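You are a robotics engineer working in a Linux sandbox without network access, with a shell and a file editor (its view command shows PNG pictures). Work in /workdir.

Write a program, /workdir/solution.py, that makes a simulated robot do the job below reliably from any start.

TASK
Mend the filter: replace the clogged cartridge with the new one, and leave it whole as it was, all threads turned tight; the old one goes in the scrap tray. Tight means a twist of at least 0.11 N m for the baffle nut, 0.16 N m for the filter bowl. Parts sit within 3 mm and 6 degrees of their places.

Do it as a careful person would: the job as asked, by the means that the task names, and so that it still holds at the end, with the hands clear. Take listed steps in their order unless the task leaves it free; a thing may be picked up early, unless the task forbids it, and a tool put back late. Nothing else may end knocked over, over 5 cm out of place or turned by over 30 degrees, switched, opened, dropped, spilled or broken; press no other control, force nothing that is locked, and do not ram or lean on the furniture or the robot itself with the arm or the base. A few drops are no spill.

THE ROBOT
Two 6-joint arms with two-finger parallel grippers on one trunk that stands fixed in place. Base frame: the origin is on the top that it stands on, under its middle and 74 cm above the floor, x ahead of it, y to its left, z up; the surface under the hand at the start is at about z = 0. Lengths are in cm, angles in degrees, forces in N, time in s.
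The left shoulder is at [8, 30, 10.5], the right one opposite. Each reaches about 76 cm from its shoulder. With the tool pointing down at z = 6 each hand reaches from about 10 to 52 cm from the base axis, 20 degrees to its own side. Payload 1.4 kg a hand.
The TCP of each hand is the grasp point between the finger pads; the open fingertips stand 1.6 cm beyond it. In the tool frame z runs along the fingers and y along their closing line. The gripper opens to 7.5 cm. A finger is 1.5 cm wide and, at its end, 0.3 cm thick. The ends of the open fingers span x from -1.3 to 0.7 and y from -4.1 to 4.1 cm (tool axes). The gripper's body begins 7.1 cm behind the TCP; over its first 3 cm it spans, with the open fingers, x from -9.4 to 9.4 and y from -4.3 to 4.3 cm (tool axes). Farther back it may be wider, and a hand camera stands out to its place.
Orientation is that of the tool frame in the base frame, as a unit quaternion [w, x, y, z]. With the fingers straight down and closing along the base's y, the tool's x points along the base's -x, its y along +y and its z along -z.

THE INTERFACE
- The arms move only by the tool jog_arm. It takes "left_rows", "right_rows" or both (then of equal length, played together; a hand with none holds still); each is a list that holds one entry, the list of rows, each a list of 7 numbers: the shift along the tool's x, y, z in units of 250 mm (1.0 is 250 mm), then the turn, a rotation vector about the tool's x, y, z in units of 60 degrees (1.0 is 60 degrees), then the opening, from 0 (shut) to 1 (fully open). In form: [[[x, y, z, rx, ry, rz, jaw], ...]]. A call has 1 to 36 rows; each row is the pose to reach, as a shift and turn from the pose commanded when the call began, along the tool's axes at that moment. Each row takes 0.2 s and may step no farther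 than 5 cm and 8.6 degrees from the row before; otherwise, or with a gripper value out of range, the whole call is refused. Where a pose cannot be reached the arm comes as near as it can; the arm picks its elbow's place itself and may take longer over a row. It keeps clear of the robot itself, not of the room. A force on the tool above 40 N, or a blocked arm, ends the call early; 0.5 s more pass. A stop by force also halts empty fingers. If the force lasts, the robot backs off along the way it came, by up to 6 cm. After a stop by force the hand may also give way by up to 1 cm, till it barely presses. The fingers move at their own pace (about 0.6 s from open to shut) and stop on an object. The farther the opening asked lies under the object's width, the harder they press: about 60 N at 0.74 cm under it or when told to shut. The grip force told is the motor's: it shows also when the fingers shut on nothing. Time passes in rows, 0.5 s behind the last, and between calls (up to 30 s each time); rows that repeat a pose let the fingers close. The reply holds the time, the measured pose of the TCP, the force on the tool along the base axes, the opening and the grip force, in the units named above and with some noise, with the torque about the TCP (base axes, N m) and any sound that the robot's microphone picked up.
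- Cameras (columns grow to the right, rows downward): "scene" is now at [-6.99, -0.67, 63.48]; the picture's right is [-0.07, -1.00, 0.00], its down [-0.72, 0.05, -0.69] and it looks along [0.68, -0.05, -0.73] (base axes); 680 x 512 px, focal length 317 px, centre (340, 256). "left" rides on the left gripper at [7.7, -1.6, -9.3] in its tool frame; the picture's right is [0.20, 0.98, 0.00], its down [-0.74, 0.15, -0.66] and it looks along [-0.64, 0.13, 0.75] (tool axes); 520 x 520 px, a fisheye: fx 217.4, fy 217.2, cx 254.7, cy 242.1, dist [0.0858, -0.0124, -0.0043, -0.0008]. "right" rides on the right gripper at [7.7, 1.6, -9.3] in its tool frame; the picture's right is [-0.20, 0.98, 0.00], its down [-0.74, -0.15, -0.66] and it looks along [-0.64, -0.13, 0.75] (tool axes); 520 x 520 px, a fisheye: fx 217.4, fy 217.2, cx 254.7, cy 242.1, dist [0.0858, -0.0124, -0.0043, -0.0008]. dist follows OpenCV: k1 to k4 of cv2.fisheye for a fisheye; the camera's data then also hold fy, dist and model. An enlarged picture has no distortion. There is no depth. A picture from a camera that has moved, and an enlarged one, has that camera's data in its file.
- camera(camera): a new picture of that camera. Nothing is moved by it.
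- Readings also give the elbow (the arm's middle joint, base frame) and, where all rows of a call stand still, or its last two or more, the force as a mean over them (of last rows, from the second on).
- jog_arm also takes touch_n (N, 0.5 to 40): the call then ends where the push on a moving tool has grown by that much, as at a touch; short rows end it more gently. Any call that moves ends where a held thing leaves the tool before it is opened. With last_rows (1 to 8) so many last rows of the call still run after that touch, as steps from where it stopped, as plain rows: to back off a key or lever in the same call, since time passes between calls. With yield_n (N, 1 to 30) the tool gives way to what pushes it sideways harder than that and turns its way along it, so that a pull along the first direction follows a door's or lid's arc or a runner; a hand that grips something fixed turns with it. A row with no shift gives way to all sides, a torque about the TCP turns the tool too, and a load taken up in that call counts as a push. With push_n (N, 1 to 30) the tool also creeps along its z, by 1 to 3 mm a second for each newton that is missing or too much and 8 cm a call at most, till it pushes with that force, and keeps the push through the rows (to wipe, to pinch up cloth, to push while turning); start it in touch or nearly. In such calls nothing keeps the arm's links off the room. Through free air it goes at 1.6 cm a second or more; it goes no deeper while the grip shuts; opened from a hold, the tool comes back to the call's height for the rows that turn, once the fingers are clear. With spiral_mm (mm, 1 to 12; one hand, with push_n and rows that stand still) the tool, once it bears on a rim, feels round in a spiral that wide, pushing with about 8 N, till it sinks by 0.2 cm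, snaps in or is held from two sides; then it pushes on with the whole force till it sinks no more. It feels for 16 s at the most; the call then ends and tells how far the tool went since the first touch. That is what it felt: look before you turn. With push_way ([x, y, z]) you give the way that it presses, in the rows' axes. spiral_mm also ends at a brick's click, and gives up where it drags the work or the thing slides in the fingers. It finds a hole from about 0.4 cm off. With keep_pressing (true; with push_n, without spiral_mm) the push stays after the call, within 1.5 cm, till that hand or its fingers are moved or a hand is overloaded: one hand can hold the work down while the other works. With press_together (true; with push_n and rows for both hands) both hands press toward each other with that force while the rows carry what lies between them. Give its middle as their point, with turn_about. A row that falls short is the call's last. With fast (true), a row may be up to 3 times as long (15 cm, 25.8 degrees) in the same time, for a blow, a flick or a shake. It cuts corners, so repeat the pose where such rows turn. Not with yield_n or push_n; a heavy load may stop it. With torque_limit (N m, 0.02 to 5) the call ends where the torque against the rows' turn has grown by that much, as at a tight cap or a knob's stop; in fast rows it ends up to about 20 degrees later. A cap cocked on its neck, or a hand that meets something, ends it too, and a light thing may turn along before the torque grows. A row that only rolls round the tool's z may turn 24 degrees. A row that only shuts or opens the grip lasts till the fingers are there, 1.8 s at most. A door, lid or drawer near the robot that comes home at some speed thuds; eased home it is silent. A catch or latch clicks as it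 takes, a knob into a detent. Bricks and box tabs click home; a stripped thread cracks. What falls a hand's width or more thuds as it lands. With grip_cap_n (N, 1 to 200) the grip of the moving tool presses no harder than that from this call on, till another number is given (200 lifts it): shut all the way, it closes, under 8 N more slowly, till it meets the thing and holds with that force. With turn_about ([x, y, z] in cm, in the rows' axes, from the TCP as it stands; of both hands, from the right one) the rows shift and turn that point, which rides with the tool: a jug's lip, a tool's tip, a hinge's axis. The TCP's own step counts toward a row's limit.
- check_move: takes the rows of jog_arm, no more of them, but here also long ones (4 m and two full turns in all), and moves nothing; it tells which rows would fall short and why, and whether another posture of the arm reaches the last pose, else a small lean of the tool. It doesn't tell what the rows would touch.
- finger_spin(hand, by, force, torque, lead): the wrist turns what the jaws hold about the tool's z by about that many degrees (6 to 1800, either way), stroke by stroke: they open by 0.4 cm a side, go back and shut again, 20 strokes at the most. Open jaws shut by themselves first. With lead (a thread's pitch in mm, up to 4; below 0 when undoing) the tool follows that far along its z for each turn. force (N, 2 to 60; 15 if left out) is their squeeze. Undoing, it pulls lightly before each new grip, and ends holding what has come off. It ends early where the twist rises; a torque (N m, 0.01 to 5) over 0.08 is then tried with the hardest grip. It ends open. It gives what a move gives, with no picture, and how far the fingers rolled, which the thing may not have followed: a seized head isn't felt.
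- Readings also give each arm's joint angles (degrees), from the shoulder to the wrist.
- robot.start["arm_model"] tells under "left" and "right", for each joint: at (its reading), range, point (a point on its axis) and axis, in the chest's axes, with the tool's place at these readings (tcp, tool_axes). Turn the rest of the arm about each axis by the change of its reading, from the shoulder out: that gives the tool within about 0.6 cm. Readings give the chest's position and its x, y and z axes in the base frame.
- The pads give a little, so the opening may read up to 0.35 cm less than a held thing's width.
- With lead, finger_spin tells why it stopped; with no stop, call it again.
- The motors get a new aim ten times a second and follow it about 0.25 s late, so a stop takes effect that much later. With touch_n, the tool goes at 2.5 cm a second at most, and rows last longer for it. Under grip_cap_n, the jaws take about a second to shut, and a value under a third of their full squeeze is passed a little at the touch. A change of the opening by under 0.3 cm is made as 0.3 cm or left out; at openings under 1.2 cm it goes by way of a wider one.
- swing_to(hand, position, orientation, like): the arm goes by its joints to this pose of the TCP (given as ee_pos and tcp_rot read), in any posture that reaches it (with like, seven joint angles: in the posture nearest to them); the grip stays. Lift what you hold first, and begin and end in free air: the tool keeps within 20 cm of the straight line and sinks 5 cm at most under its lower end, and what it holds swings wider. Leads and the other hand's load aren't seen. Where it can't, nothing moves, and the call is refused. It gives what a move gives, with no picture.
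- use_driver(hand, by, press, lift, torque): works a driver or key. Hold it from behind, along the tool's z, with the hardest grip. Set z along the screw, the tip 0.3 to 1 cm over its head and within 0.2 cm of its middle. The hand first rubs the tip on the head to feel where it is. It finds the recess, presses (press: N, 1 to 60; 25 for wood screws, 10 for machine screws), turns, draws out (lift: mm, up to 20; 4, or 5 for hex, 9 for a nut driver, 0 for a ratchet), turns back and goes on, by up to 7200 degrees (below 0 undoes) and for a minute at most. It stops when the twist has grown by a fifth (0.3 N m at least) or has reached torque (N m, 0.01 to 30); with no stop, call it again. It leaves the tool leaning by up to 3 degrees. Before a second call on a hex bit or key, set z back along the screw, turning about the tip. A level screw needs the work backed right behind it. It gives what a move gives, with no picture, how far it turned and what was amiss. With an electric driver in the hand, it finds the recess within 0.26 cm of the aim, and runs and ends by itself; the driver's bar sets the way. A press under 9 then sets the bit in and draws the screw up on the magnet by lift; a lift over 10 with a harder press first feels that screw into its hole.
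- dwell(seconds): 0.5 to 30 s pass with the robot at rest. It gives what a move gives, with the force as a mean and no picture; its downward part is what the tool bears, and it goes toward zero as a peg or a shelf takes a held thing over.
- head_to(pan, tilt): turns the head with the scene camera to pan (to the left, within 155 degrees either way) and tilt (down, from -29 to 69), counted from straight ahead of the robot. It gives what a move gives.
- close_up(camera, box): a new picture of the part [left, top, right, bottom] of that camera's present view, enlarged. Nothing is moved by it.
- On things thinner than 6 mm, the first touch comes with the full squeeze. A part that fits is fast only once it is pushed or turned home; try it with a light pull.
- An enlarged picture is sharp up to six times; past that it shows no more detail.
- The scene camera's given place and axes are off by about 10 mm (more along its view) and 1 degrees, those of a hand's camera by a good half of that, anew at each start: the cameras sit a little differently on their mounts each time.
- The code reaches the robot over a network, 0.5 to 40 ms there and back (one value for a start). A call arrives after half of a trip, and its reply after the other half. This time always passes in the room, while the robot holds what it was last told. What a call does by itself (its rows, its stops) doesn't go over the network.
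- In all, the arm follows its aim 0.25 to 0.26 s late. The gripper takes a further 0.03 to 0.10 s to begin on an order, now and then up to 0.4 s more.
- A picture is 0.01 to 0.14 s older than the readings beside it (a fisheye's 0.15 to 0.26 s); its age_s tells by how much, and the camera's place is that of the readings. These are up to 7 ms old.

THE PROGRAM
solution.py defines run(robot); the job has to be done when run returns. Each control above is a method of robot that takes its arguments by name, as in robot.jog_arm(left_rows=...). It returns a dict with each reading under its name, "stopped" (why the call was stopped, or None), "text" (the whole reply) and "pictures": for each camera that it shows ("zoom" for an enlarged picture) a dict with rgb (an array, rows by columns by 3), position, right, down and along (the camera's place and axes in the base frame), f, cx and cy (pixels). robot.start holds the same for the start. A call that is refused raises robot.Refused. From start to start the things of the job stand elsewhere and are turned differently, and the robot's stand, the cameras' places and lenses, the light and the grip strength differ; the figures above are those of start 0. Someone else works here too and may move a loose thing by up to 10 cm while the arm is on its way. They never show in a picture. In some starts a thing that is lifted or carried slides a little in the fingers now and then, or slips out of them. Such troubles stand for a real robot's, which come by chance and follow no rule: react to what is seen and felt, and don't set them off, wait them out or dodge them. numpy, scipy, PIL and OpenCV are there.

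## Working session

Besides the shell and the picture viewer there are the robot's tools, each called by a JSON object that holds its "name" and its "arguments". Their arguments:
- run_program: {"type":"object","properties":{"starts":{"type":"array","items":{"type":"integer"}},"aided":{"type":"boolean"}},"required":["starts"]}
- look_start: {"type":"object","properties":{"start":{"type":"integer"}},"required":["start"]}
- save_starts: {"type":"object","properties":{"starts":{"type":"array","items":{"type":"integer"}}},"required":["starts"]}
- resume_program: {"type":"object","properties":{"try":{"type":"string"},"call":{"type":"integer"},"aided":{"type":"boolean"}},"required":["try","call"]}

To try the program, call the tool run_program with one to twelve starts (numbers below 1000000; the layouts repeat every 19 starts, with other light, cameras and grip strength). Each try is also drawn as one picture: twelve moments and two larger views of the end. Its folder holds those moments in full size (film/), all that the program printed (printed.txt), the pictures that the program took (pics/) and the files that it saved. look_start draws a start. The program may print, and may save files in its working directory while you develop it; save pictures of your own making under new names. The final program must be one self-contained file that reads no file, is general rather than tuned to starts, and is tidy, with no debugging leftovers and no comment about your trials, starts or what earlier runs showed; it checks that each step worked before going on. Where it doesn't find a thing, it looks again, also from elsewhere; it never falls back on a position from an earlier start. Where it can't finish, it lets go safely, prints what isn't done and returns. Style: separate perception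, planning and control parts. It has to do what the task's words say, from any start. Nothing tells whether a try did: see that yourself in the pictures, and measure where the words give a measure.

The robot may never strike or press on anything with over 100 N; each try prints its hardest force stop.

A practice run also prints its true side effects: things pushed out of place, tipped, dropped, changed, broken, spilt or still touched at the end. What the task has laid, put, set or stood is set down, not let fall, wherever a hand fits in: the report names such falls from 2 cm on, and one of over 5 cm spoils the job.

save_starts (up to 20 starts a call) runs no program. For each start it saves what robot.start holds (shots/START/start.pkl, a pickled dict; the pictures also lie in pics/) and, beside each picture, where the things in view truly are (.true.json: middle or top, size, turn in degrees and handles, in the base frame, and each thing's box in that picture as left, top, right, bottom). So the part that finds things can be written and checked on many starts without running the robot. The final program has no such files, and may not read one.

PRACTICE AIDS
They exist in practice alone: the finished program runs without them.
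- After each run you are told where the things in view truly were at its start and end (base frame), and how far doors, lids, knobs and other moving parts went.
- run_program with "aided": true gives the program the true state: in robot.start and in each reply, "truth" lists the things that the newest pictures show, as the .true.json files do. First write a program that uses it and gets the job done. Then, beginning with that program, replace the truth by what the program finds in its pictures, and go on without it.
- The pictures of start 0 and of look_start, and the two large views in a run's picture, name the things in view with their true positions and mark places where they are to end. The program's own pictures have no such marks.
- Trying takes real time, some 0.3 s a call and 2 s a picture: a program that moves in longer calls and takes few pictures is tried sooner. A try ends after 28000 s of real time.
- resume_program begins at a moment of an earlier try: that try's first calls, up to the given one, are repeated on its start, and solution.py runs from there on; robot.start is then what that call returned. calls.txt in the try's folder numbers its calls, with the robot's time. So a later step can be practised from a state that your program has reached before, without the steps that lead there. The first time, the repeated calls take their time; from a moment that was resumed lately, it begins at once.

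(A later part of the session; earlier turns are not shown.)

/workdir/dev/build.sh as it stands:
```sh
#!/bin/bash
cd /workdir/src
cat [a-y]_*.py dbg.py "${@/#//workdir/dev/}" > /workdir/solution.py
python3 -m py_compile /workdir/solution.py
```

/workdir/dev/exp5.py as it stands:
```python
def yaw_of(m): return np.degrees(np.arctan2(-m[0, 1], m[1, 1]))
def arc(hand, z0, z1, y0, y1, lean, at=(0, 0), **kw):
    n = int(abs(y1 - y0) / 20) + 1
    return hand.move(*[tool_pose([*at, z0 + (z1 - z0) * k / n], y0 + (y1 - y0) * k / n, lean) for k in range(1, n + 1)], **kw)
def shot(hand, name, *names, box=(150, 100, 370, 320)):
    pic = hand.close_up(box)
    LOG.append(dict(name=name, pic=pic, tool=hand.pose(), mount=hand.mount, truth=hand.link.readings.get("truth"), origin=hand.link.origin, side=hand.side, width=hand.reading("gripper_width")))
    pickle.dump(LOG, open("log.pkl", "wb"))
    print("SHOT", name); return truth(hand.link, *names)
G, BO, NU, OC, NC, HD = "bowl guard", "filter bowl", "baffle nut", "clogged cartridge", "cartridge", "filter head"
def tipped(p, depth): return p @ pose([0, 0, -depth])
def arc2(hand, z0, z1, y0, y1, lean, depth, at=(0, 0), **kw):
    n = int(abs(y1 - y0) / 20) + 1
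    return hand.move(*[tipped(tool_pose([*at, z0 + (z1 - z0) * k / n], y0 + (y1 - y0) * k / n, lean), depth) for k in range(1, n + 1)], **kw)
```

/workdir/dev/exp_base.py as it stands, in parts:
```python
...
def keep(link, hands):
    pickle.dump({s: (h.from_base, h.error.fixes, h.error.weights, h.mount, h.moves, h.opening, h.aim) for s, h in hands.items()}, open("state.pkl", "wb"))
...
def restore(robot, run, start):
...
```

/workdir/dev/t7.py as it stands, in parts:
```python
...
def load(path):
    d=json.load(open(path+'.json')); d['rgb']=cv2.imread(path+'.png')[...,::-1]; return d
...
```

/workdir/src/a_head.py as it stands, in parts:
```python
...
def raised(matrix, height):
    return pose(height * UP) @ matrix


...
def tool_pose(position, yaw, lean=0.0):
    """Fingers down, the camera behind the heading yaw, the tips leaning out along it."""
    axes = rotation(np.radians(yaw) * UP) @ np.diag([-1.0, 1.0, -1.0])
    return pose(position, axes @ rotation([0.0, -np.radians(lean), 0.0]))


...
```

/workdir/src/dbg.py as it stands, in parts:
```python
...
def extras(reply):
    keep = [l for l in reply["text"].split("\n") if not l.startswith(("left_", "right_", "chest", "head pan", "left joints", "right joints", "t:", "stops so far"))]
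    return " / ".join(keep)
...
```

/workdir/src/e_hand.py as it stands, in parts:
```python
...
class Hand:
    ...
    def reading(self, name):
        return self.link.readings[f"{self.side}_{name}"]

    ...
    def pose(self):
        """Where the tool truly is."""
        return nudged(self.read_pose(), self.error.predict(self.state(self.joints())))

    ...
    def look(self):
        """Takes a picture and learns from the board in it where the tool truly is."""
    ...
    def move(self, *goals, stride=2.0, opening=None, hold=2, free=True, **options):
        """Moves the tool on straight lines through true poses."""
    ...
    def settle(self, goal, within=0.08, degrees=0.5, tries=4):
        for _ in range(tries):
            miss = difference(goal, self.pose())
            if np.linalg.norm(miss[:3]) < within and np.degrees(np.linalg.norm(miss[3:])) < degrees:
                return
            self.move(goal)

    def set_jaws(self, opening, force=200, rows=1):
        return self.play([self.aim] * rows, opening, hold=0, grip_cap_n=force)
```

View /workdir/pics/m.png

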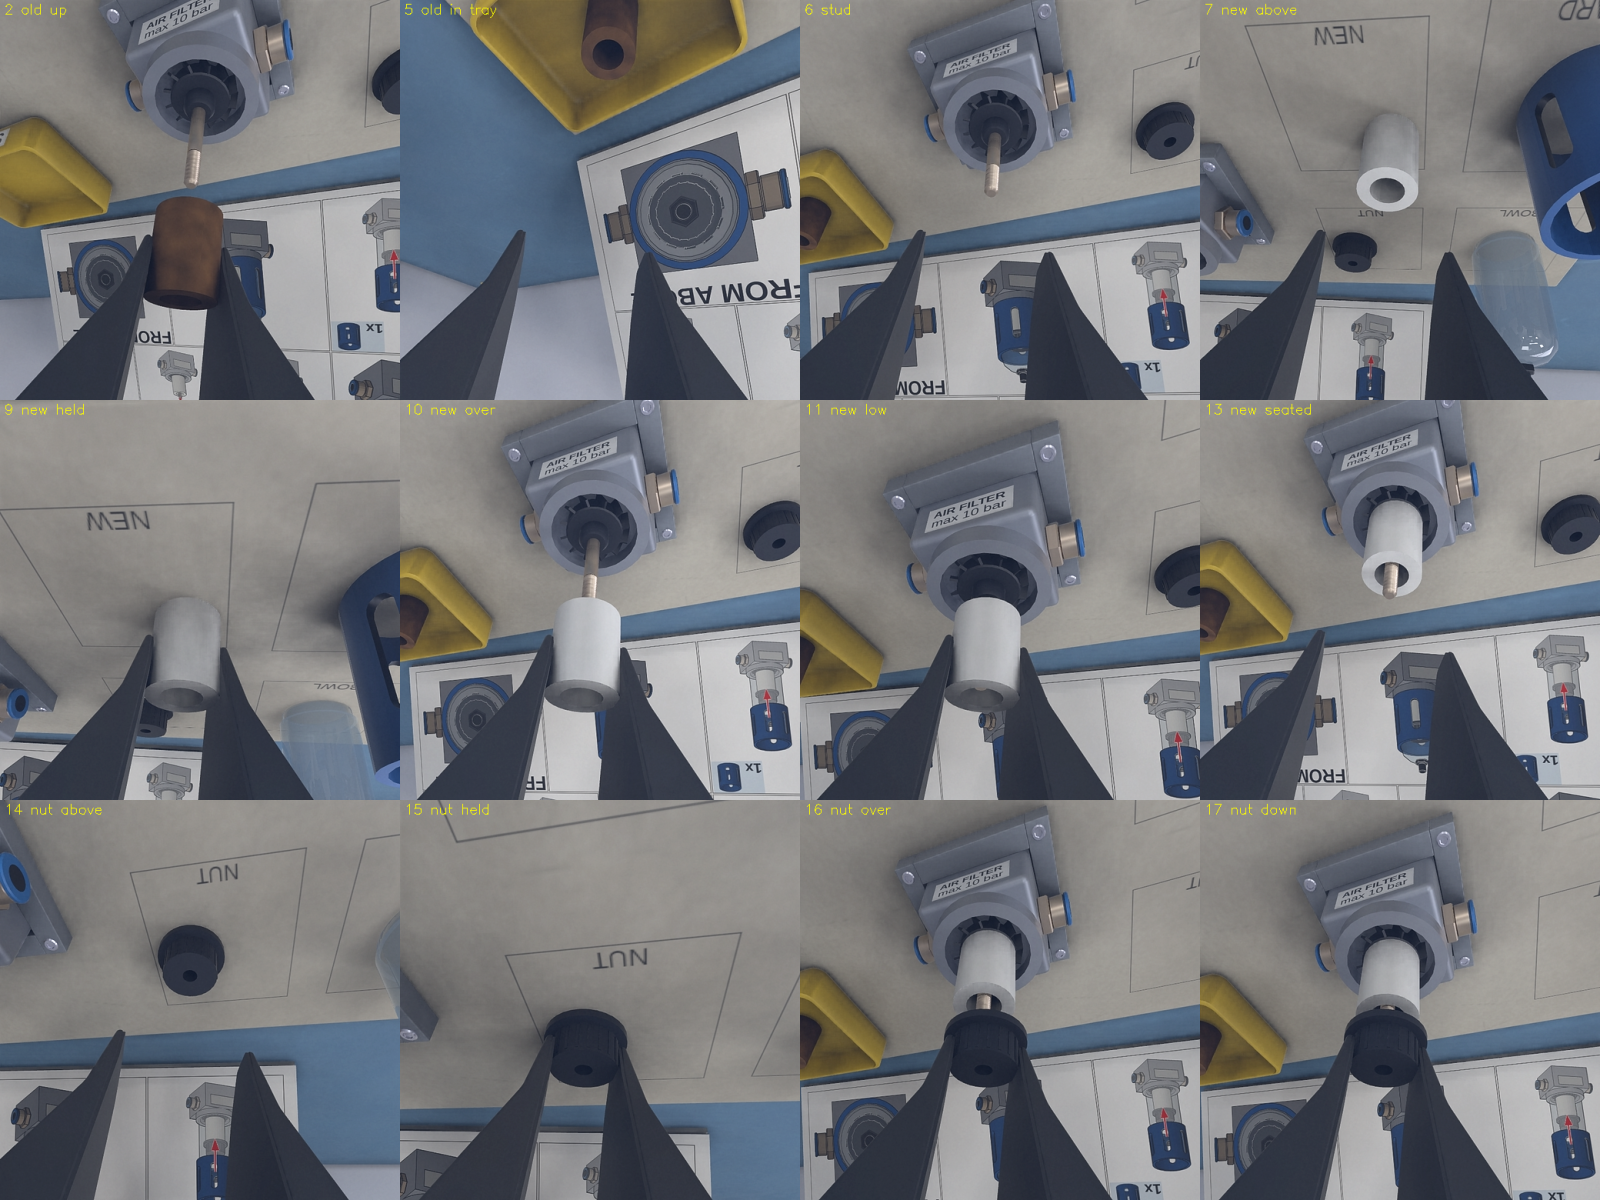

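```bash
cd /workdir && cat >> dev/exp5.py <<'E'
def quiet():
    global debug_play, loud_play
    loud_play = debug_play
    debug_play = lambda *a: None
def loud():
    global debug_play
    debug_play = loud_play
def creep(A, z, lean, depth, limit, opening, force):
    for k in range(3):
        A.set_jaws(opening); arc2(A, z, z, yaw_of(A.pose()), 30, lean, depth); A.set_jaws(0, force)
        line = []
        for y in range(30, -90, -6):
            r = arc2(A, z, z, y, y - 6, lean, depth, free=False, hold=3)
            line.append("%.0f:%.2f" % (yaw_of(A.pose()), A.reading("torque")[2]) + (" " + extras(r) if extras(r) else ""))
            if A.reading("torque")[2] > limit: print(*line); return
        print(*line)
E
cat > dev/exp6.py <<'E'

def run(robot):
    link, hands = restore(robot, "018_start5", 5)
    A, B = hands["left"], hands["right"]
    z = 9.95
    quiet()
    for k in range(13):
        A.set_jaws(4); arc2(A, z, z, -90, 30, 15, 1.1); A.set_jaws(0, 25)
        r = arc2(A, z, z - 0.033, 30, -90, 15, 1.1, free=False); z -= 0.033
        print("%.2f" % A.reading("torque")[2], end=" ")
    shot(A, "nut turned", NU, HD)
    creep(A, z, 15, 1.1, 0.26, 4, 25)
    shot(A, "nut tight", NU, HD)
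    loud()
    A.set_jaws(5); A.move(raised(A.pose(), 5)); A.move(tool_pose([0, 0, 15], -30, 15)); A.look(); shot(A, "nut done", NU, HD)
    A.set_jaws(7.5)
    g = tool_pose([5.3, 19.4, 5.2], -20, 15)
    A.move(raised(g, 10)); shot(A, "bowl above", BO); A.move(g); A.settle(g); A.set_jaws(0, 25); shot(A, "bowl held", BO)
    p = tool_pose([0, 0, 8.7], -30, 15)
    A.move(raised(g, 10.5), raised(p, 6.5)); A.look(); A.settle(raised(p, 6.3)); shot(A, "bowl over", BO, HD)
    A.move(raised(p, 1.5), stride=0.8); A.settle(raised(p, 1.2)); shot(A, "bowl low", BO, HD)
    A.move(raised(p, -0.3), stride=0.4, touch_n=4); shot(A, "bowl down", BO, HD)
    z = 9.25
    arc(A, z, z - 0.03, -30, -90, 15, free=False); shot(A, "bowl turned", BO, HD)
    quiet()
    for k in range(7):
        A.set_jaws(6); arc(A, z, z, -90, 30, 15); A.set_jaws(0, 25)
        r = arc(A, z, z - 0.067, 30, -90, 15, free=False); z -= 0.067
        print("%.2f" % A.reading("torque")[2], end=" ")
    shot(A, "bowl turned", BO, HD)
    creep(A, z, 15, 0, 0.33, 6, 25)
    shot(A, "bowl tight", BO, HD)
    keep(link, hands)
E
dev/build.sh exp_base.py exp5.py exp6.py
```

```text
(no output)
```

{"name": "resume_program", "arguments": {"try": "018_start5", "call": 396, "aided": true}}

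```text
start 5: the program ran to its end; ended at 1074 s after 188 calls; force stops 0; side effects: filter bowl is still touched; picture: runs/019_start5/film.png
truly, at the start (base frame, cm): cartridge middle [30.3, 26.2, 2.5], turned 45.0 degrees; baffle nut middle [34.0, 14.0, 9.0], turned -90.0 degrees; filter bowl middle [34.0, 14.0, 9.0], turned -90.0 degrees; bowl guard middle [34.0, 14.0, 7.9], turned -90.0 degrees; clogged cartridge middle [34.0, 14.0, 6.6], turned -90.0 degrees; scrap tray top [38.5, -3.5, 1.2], turned -90.0 degrees; yellow cloth middle [26.6, -33.0, 1.7], its own corners [[36.7, -30.4, 0.8], [34.6, -38.5, 0.1], [21.4, -36.5, 0.1], [21.7, -22.9, 0.1]], 29% lying open; filter head middle [34.0, 14.0, 5.2], turned -90.0 degrees; filter service board middle [34.0, 14.0, 1.0], turned -90.0 degrees; filter leaflet middle [58.2, 7.7, 13.3], turned -93.0 degrees; scrap tray middle [38.5, -3.5, 2.2], turned -90.0 degrees; grey t-shirt middle [30.7, 61.7, 4.4], its own corners (two of the hem, then the upper outer ends) [[31.6, 52.3, 0.4], [28.8, 62.7, 0.2], [43.6, 53.6, 1.2], [24.8, 54.8, 0.1]], the middle of its top edge [34.0, 72.7, 0.4], 12% lying open
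truly, at the end (base frame, cm): cartridge middle [34.0, 14.0, 6.6], turned 30.0 degrees; baffle nut middle [34.0, 14.0, 9.1], turned -56.0 degrees; filter bowl middle [34.0, 14.0, 9.0], turned -25.0 degrees; bowl guard middle [29.1, 34.4, 3.7], turned -60.0 degrees; clogged cartridge middle [38.8, -3.5, 2.9], turned -101.0 degrees; scrap tray top [38.5, -3.5, 1.2], turned -90.0 degrees; filter head middle [34.0, 14.0, 5.2], turned -91.0 degrees; filter service board middle [34.0, 14.0, 1.0], turned -90.0 degrees; scrap tray middle [38.5, -3.5, 2.2], turned -90.0 degrees; filter leaflet middle [58.2, 7.7, 13.3], turned -93.0 degrees; yellow cloth middle [26.6, -33.0, 1.7], its own corners [[36.7, -30.4, 0.8], [34.6, -38.5, 0.1], [21.4, -36.5, 0.1], [21.7, -22.9, 0.1]], 29% lying open
 l15 s-0] lag [0.04 -0.06 0.02|-0.3 0.2 -0.2] F -2 -0 -0.4 Tz 0.0 w 7.45 0 j4 49 
  l t908 1 [5.36 19.38 5.22 y-20 l15 s0] lag [0.06 -0.02 0.02|0.1 0.1 -0.1] F -0 0 -0.2 Tz 0.0 w 4.3 22 j4 49 
SHOT bowl held
   TRUE filter bowl [ 5.3 19.4  5.5] y -13.0 t 0 [0.8, 10.2]
  l t912 19 [-0.26 -0.00 15.17 y-30 l15 s-0] lag [-0.26 -0.00 -0.03|-0.1 0.0 -0.3] F -2 1 -1.9 Tz -0.04 w 4.3 22 j4 70 
fix surprise [-0.02 -0.06 0.00|-0.0 -0.0 -0.0] sd [0.03 0.04 0.02]
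  l t913 3 [0.13 0.02 14.91 y-30 l15 s-0] lag [0.12 0.01 -0.09|-0.1 0.0 0.1] F -2 1 -1.6 Tz 0.01 w 4.3 22 j4 69 
  l t914 3 [0.08 -0.01 15.02 y-30 l15 s-0] lag [0.08 -0.01 0.02|-0.2 -0.1 0.1] F 2 -1 0.4 Tz -0.02 w 4.3 21 j4 69 
  l t916 3 [-0.02 -0.02 15.00 y-30 l15 s0] lag [-0.03 -0.03 0.01|0.2 0.1 -0.2] F -2 1 -1.7 Tz 0.01 w 4.3 22 j4 70 
SHOT bowl over
   TRUE filter bowl [ 0.1  0.1 15.3] y -23.0 t 0 [10.5, 20.0]
   TRUE filter head [0.  0.  5.2] y -91.0 t 0 [0.8, 9.5]
  l t918 9 [-0.02 0.04 10.42 y-30 l15 s-0] lag [-0.01 0.03 0.22|-0.1 0.0 -0.0] F 1 -0 0.9 Tz 0.02 w 4.3 22 j4 59 
  l t919 3 [-0.03 0.04 9.94 y-30 l15 s-0] lag [-0.03 0.04 0.04|-0.1 0.0 -0.0] F 0 0 0.9 Tz -0.02 w 4.3 21 j4 58 
SHOT bowl low
   TRUE filter bowl [ 0.   0.1 10.2] y -23.0 t 0 [5.5, 14.9]
   TRUE filter head [0.  0.  5.2] y -91.0 t 0 [0.8, 9.5]
  l t920 6 [-0.08 -0.06 9.35 y-30 l15 s0] lag [-0.06 -0.06 0.95|-0.1 -0.2 -0.1] F -2 1 -2.2 Tz -0.01 w 4.3 21 j4 56 stopped in row 3 (left hand): the force on the tool changed by as much as was asked; the commanded pose now lies on the row's line, as far along as th
SHOT bowl down
   TRUE filter bowl [0.  0.  9.6] y -23.0 t 0 [4.9, 14.3]
   TRUE filter head [0.  0.  5.2] y -90.0 t 0 [0.8, 9.5]
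  l t924 14 [-0.06 0.16 9.30 y-89 l15 s-0] lag [-0.06 0.16 0.09|0.4 0.3 0.9] F -3 1 4.0 Tz 0.06 w 4.3 21 j4 65 
SHOT bowl turned
   TRUE filter bowl [0.  0.1 9.6] y -82.0 t 0 [4.9, 14.3]
   TRUE filter head [0.  0.1 5.2] y -90.0 t 0 [0.8, 9.5]
0.05 0.03 0.03 0.00 0.10 0.05 0.06 SHOT bowl turned
   TRUE filter bowl [0.  0.1 9.1] y 162.0 t 0 [4.4, 13.9]
   TRUE filter head [0.  0.  5.2] y -91.0 t 0 [0.8, 9.5]
24:0.05 18:0.01 12:0.06 6:0.03 0:0.05 -6:0.04 -12:0.08 -18:0.04 -24:0.06 -30:0.07 -36:0.05 -42:0.06 -48:0.02 -54:0.06 -60:0.03 -66:0.07 -71:0.10 -78:0.06 -84:0.06 -90:0.04
24:0.02 18:0.06 12:0.07 6:0.00 0:0.05 -6:0.00 -12:0.09 -17:0.15 -23:0.20 -29:0.26 -34:0.27 -39:0.50
SHOT bowl tight
   TRUE filter bowl [0. 0. 9.] y -25.0 t 0 [4.3, 13.7]
   TRUE filter head [0.  0.  5.2] y -91.0 t 0 [0.8, 9.5]
```

```bash
cd /workdir && cat runs/019_start5/printed.txt | head -12 | cut -c1-400; tail -1 runs/019_start5/calls.txt
```

```text
0.02 0.07 0.01 0.02 0.02 0.06 0.03 0.03 0.05 0.03 0.01 0.04 0.03 SHOT nut turned
   TRUE baffle nut [0.  0.  9.1] y 137.0 t 0 [8.4, 9.9]
   TRUE filter head [0.  0.  5.2] y -91.0 t 0 [0.8, 9.5]
25:0.06 19:0.02 13:0.05 6:0.06 0:0.07 -6:0.04 -11:0.04 -18:0.03 -24:0.03 -30:0.05 -36:0.00 -42:0.01 -48:0.05 -54:0.01 -60:0.04 -66:0.02 -72:0.04 -78:0.06 -84:0.01 -90:0.01
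24:0.04 18:-0.01 12:0.01 6:0.06 0:0.04 -6:0.07 -12:0.00 -18:0.04 -24:0.07 -30:0.06 -36:0.07 -42:0.04 -47:0.13 -53:0.23 -58:0.27
SHOT nut tight
   TRUE baffle nut [0.  0.  9.1] y -71.0 t 0 [8.3, 9.8]
   TRUE filter head [0.  0.  5.2] y -91.0 t 0 [0.8, 9.5]
  l t894 1 [-0.03 0.26 10.52 y-60 l15 s0] lag [0.11 0.01 -0.07|-0.2 -0.3 0.2] F -1 -0 -0.4 Tz 0.03 w 5.06 0 j4 61 
  l t896 5 [-0.01 0.31 15.43 y-60 l15 s0] lag [0.01 0.05 -0.09|-0.1 -0.2 -0.0] F -3 1 -0.9 Tz -0.02 w 5.06 0 j4 72 
  l t898 7 [-0.04 -0.12 15.10 y-30 l15 s-0] lag [-0.04 -0.12 0.10|-0.2 0.4 -0.4] F -0 -0 -0.1 Tz -0.02 w 5.06 0 j4 70 
fix surprise [-0.01 -0.05 0.00|0.1 -0.1 0.1] sd [0.03 0.04 0.02]
584 1074.0 s close_up
```

```bash
cd /workdir && cat runs/019_start5/printed.txt | sed -n 13,16p | cut -c1-200; python3 - <<'E'
import pickle
for run in ('019_start5',):
    for e in pickle.load(open(f'/workdir/runs/{run}/log.pkl','rb')):
        print(e['name'],[(t['name'][:8],t['yaw']) for t in e['truth'] if t['name'] in('baffle nut','filter bowl','cartridge','filter head')])
E
grep -n "" runs/019_start5/calls.txt | sed -n '470,492p' | cut -d: -f2 | tr '\n' ';'
```

```text
SHOT nut done
   TRUE baffle nut [0. 0. 9.] y -71.0 t 0 [8.3, 9.8]
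   TRUE filter head [0.  0.  5.2] y -91.0 t 0 [0.8, 9.5]
  l t899 1 [0.00 -0.11 15.10 y-30 l15 s-0] lag [0.01 -0.09 0.10|-0.2 0.4 -0.3] F -1 0 -0.5 Tz 0.01 w 7.45 0 j4 70 
nut turned [('cartridg', 29.0), ('baffle n', 137.0), ('filter b', -13.0), ('filter h', -91.0)]
nut tight [('cartridg', 28.0), ('baffle n', -71.0), ('filter b', -13.0), ('filter h', -91.0)]
nut done [('cartridg', 29.0), ('baffle n', -71.0), ('filter b', -13.0), ('filter h', -91.0)]
bowl above [('cartridg', 29.0), ('baffle n', -71.0), ('filter b', -13.0), ('filter h', -91.0)]
bowl held [('cartridg', 29.0), ('baffle n', -71.0), ('filter b', -13.0), ('filter h', -91.0)]
bowl over [('cartridg', 29.0), ('baffle n', -71.0), ('filter b', -23.0), ('filter h', -91.0)]
bowl low [('cartridg', 29.0), ('baffle n', -71.0), ('filter b', -23.0), ('filter h', -91.0)]
bowl down [('cartridg', 31.0), ('baffle n', -55.0), ('filter b', -23.0), ('filter h', -90.0)]
bowl turned [('cartridg', 31.0), ('baffle n', -55.0), ('filter b', -82.0), ('filter h', -90.0)]
bowl turned [('cartridg', 30.0), ('baffle n', -56.0), ('filter b', 162.0), ('filter h', -91.0)]
bowl tight [('cartridg', 30.0), ('baffle n', -56.0), ('filter b', -25.0), ('filter h', -91.0)]
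470 861.9 s jog_arm;471 863.4 s jog_arm;472 864.9 s jog_arm;473 865.8 s jog_arm;474 871.6 s jog_arm;475 873.3 s jog_arm;476 874.7 s jog_arm;477 876.0 s jog_arm;478 877.3 s jog_arm;479 878.6 s jog_arm;480 880.0 s jog_arm;481 881.3 s jog_arm;482 882.8 s jog_arm;483 884.1 s jog_arm;484 885.5 s jog_arm;485 886.8 s jog_arm;486 888.1 s jog_arm;487 889.5 s jog_arm;488 890.8 s jog_arm;489 892.1 s jog_arm;490 893.5 s jog_arm;491 893.5 s close_up;492 894.4 s jog_arm;
```

```bash
cd /workdir && sed -n '494,516p' runs/019_start5/calls.txt | tr '\n' ';'; grep -E "^  l t9(18|19|20|24)" runs/019_start5/printed.txt | cut -c1-400
cat > dev/exp6.py <<'E'

def run(robot):
    link, hands = restore(robot, "019_start5", 5)
    A, B = hands["left"], hands["right"]
    quiet()
    shot(A, "start", NU, BO, HD)
    arc(A, 9.35, 9.4, -30, 20, 15, free=False); shot(A, "back", NU, BO, HD)
    arc(A, 9.4, 11, 20, 0, 15); shot(A, "up", NU, BO, HD)
    A.move(tool_pose([0, 0, 15.3], -30, 15), stride=1)
    p = tool_pose([5.3, 19.4, 5.2], -20, 15)
    A.move(raised(p, 10), raised(p, 1.0)); A.move(raised(p, -1), stride=0.5, touch_n=4)
    A.set_jaws(7.5); A.move(raised(p, 10)); A.move(tool_pose([0, 0, 15], -30, 15)); A.look(); shot(A, "nut", NU, HD)
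    A.set_jaws(4); arc2(A, 13, 9.5, -30, 0, 15, 1.1)
    creep(A, 9.5, 15, 1.1, 0.36, 4, 30)
    shot(A, "nut tight", NU, HD)
    A.set_jaws(7.5); A.move(raised(A.pose(), 5)); A.move(tool_pose([0, 0, 15], -30, 15)); shot(A, "nut done", NU, HD)
    A.move(raised(p, 10)); A.move(p); A.settle(p); A.set_jaws(0, 25)
    q = tool_pose([0, 0, 8.7], -30, 15)
    A.move(raised(p, 10.5), raised(q, 6.5)); A.settle(raised(q, 6.3))
    A.move(raised(q, 1.5), stride=0.8); A.settle(raised(q, 1.2)); shot(A, "bowl low", NU, BO)
    loud()
    for dz in (1.0, 0.8, 0.6, 0.4, 0.2):
        A.move(raised(q, dz), free=False); shot(A, "bowl down", NU, BO)
    arc(A, 9.25, 9.2, -30, -90, 15, free=False); shot(A, "bowl turned", BO, NU)
E
dev/build.sh exp_base.py exp5.py exp6.py
```

```text
494 897.9 s jog_arm;495 897.9 s camera;496 898.0 s close_up;497 898.9 s jog_arm;498 902.0 s jog_arm;499 902.0 s close_up;500 904.2 s jog_arm;501 905.3 s jog_arm;502 907.6 s jog_arm;503 907.6 s close_up;504 912.0 s jog_arm;505 912.0 s camera;506 913.2 s jog_arm;507 914.3 s jog_arm;508 915.5 s jog_arm;509 915.5 s close_up;510 917.8 s jog_arm;511 919.0 s jog_arm;512 919.0 s close_up;513 920.1 s jog_arm;514 920.2 s close_up;515 923.5 s jog_arm;516 923.5 s close_up;  l t918 9 [-0.02 0.04 10.42 y-30 l15 s-0] lag [-0.01 0.03 0.22|-0.1 0.0 -0.0] F 1 -0 0.9 Tz 0.02 w 4.3 22 j4 59 
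  l t919 3 [-0.03 0.04 9.94 y-30 l15 s-0] lag [-0.03 0.04 0.04|-0.1 0.0 -0.0] F 0 0 0.9 Tz -0.02 w 4.3 21 j4 58 
  l t920 6 [-0.08 -0.06 9.35 y-30 l15 s0] lag [-0.06 -0.06 0.95|-0.1 -0.2 -0.1] F -2 1 -2.2 Tz -0.01 w 4.3 21 j4 56 stopped in row 3 (left hand): the force on the tool changed by as much as was asked; the commanded pose now lies on the row's line, as far along as th
  l t924 14 [-0.06 0.16 9.30 y-89 l15 s-0] lag [-0.06 0.16 0.09|0.4 0.3 0.9] F -3 1 4.0 Tz 0.06 w 4.3 21 j4 65 
```

{"name": "resume_program", "arguments": {"try": "019_start5", "call": 514, "aided": true}}

```text
start 5: the program ran to its end; ended at 987 s after 51 calls; force stops 0; side effects: filter bowl is still touched; picture: runs/020_start5/film.png
truly, at the start (base frame, cm): cartridge middle [30.3, 26.2, 2.5], turned 45.0 degrees; baffle nut middle [34.0, 14.0, 9.0], turned -90.0 degrees; filter bowl middle [34.0, 14.0, 9.0], turned -90.0 degrees; bowl guard middle [34.0, 14.0, 7.9], turned -90.0 degrees; clogged cartridge middle [34.0, 14.0, 6.6], turned -90.0 degrees; scrap tray top [38.5, -3.5, 1.2], turned -90.0 degrees; yellow cloth middle [26.6, -33.0, 1.7], its own corners [[36.7, -30.4, 0.8], [34.6, -38.5, 0.1], [21.4, -36.5, 0.1], [21.7, -22.9, 0.1]], 29% lying open; filter head middle [34.0, 14.0, 5.2], turned -90.0 degrees; filter service board middle [34.0, 14.0, 1.0], turned -90.0 degrees; filter leaflet middle [58.2, 7.7, 13.3], turned -93.0 degrees; scrap tray middle [38.5, -3.5, 2.2], turned -90.0 degrees; grey t-shirt middle [30.7, 61.7, 4.4], its own corners (two of the hem, then the upper outer ends) [[31.6, 52.3, 0.4], [28.8, 62.7, 0.2], [43.6, 53.6, 1.2], [24.8, 54.8, 0.1]], the middle of its top edge [34.0, 72.7, 0.4], 12% lying open
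truly, at the end (base frame, cm): cartridge middle [34.1, 14.0, 6.6], turned 31.0 degrees; baffle nut middle [34.0, 14.0, 9.0], turned -76.0 degrees; filter bowl middle [34.1, 13.6, 9.8], turned -130.0 degrees; bowl guard middle [29.1, 34.4, 3.7], turned -60.0 degrees; clogged cartridge middle [38.8, -3.5, 2.9], turned -101.0 degrees; scrap tray top [38.5, -3.5, 1.2], turned -90.0 degrees; filter head middle [34.0, 14.0, 5.2], turned -90.0 degrees; filter service board middle [34.0, 14.0, 1.0], turned -90.0 degrees; scrap tray middle [38.5, -3.5, 2.2], turned -90.0 degrees; filter leaflet middle [58.2, 7.7, 13.3], turned -93.0 degrees; yellow cloth middle [26.6, -33.0, 1.7], its own corners [[36.7, -30.4, 0.8], [34.6, -38.5, 0.1], [21.4, -36.5, 0.1], [21.7, -22.9, 0.1]], 29% lying open
] y -90.0 t 0 [0.8, 9.5]
SHOT back
   TRUE baffle nut [0. 0. 9.] y -53.0 t 0 [8.3, 9.8]
   TRUE filter bowl [0.  0.  9.6] y -19.0 t 0 [4.9, 14.3]
   TRUE filter head [0.  0.  5.2] y -89.0 t 0 [0.8, 9.5]
SHOT up
   TRUE baffle nut [0.7 0.1 9.3] y -54.0 t 5 [8.3, 10.2]
   TRUE filter bowl [ 0.8  0.1 11.1] y -34.0 t 1 [6.3, 15.8]
   TRUE filter head [0.4 0.1 5.4] y -90.0 t 5 [0.8, 9.9]
fix surprise [0.03 0.04 -0.02|-0.1 0.1 -0.1] sd [0.03 0.04 0.02]
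SHOT nut
   TRUE baffle nut [0.  0.1 9. ] y -54.0 t 0 [8.3, 9.8]
   TRUE filter head [0.  0.1 5.2] y -90.0 t 0 [0.8, 9.5]
25:0.08 20:0.16 14:0.17 8:0.29 3:0.34 -3:0.38
SHOT nut tight
   TRUE baffle nut [0.  0.  9.1] y -76.0 t 0 [8.3, 9.8]
   TRUE filter head [0.  0.  5.2] y -91.0 t 0 [0.8, 9.5]
SHOT nut done
   TRUE baffle nut [0. 0. 9.] y -76.0 t 0 [8.3, 9.8]
   TRUE filter head [0.  0.  5.2] y -91.0 t 0 [0.8, 9.5]
SHOT bowl low
   TRUE baffle nut [0.2 0.  9.1] y -76.0 t 2 [8.3, 9.9]
   TRUE filter bowl [ 0.7 -0.3 10.2] y -71.0 t 13 [5.0, 15.5]
  l t979 3 [0.04 -0.01 9.74 y-30 l15 s-0] lag [0.04 -0.01 0.03|-0.3 -0.4 -0.1] F 0 0 4.7 Tz 0.01 w 4.28 21 j4 57 
SHOT bowl down
   TRUE baffle nut [0.3 0.  9.1] y -76.0 t 2 [8.3, 10.0]
   TRUE filter bowl [ 0.7 -0.3 10. ] y -71.0 t 13 [4.8, 15.3]
  l t981 3 [-0.02 -0.01 9.61 y-30 l15 s-0] lag [-0.02 -0.01 0.10|-0.3 -0.4 -0.3] F 1 -0 9.0 Tz 0.01 w 4.28 21 j4 56 
SHOT bowl down
   TRUE baffle nut [0.3 0.  9.1] y -76.0 t 2 [8.3, 10.0]
   TRUE filter bowl [ 0.7 -0.3  9.9] y -71.0 t 13 [4.7, 15.2]
  l t982 3 [-0.03 -0.00 9.57 y-30 l15 s-0] lag [-0.02 -0.00 0.26|-0.3 -0.4 -0.1] F -0 1 12.2 Tz 0.0 w 4.28 20 j4 56 
SHOT bowl down
   TRUE baffle nut [0.3 0.  9.1] y -76.0 t 2 [8.3, 10.0]
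   TRUE filter bowl [ 0.7 -0.3  9.9] y -71.0 t 13 [4.7, 15.2]
  l t983 3 [-0.04 -0.03 9.53 y-30 l15 s-0] lag [-0.03 -0.03 0.42|-0.3 -0.4 -0.3] F -2 1 15.2 Tz 0.02 w 4.28 21 j4 56 
SHOT bowl down
   TRUE baffle nut [0.3 0.  9.1] y -76.0 t 2 [8.3, 9.9]
   TRUE filter bowl [ 0.7 -0.3  9.9] y -71.0 t 13 [4.7, 15.2]
  l t984 3 [-0.09 0.01 9.47 y-30 l16 s-0] lag [-0.09 0.01 0.56|-0.3 -0.5 -0.1] F -3 2 17.5 Tz 0.04 w 4.28 21 j4 56 
SHOT bowl down
   TRUE baffle nut [0.2 0.  9.1] y -75.0 t 1 [8.3, 9.9]
   TRUE filter bowl [ 0.6 -0.3  9.9] y -71.0 t 12 [4.7, 15.1]
  l t988 14 [-0.06 0.23 9.43 y-89 l14 s-0] lag [-0.05 0.23 0.23|0.8 0.0 0.7] F -0 2 11.2 Tz 0.01 w 4.28 20 j4 65 
SHOT bowl turned
   TRUE baffle nut [0. 0. 9.] y -76.0 t 0 [8.3, 9.8]
   TRUE filter bowl [ 0.1 -0.4  9.8] y -130.0 t 10 [4.6, 14.9]
```

```bash
cd /workdir && cat runs/020_start5/printed.txt | head -24 | cut -c1-400
```

```text
SHOT start
   TRUE baffle nut [0.  0.  9.1] y -55.0 t 0 [8.3, 9.8]
   TRUE filter bowl [0.  0.  9.6] y -23.0 t 0 [4.9, 14.3]
   TRUE filter head [0.  0.  5.2] y -90.0 t 0 [0.8, 9.5]
SHOT back
   TRUE baffle nut [0. 0. 9.] y -53.0 t 0 [8.3, 9.8]
   TRUE filter bowl [0.  0.  9.6] y -19.0 t 0 [4.9, 14.3]
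   TRUE filter head [0.  0.  5.2] y -89.0 t 0 [0.8, 9.5]
SHOT up
   TRUE baffle nut [0.7 0.1 9.3] y -54.0 t 5 [8.3, 10.2]
   TRUE filter bowl [ 0.8  0.1 11.1] y -34.0 t 1 [6.3, 15.8]
   TRUE filter head [0.4 0.1 5.4] y -90.0 t 5 [0.8, 9.9]
fix surprise [0.03 0.04 -0.02|-0.1 0.1 -0.1] sd [0.03 0.04 0.02]
SHOT nut
   TRUE baffle nut [0.  0.1 9. ] y -54.0 t 0 [8.3, 9.8]
   TRUE filter head [0.  0.1 5.2] y -90.0 t 0 [0.8, 9.5]
25:0.08 20:0.16 14:0.17 8:0.29 3:0.34 -3:0.38
SHOT nut tight
   TRUE baffle nut [0.  0.  9.1] y -76.0 t 0 [8.3, 9.8]
   TRUE filter head [0.  0.  5.2] y -91.0 t 0 [0.8, 9.5]
SHOT nut done
   TRUE baffle nut [0. 0. 9.] y -76.0 t 0 [8.3, 9.8]
   TRUE filter head [0.  0.  5.2] y -91.0 t 0 [0.8, 9.5]
SHOT bowl low
```

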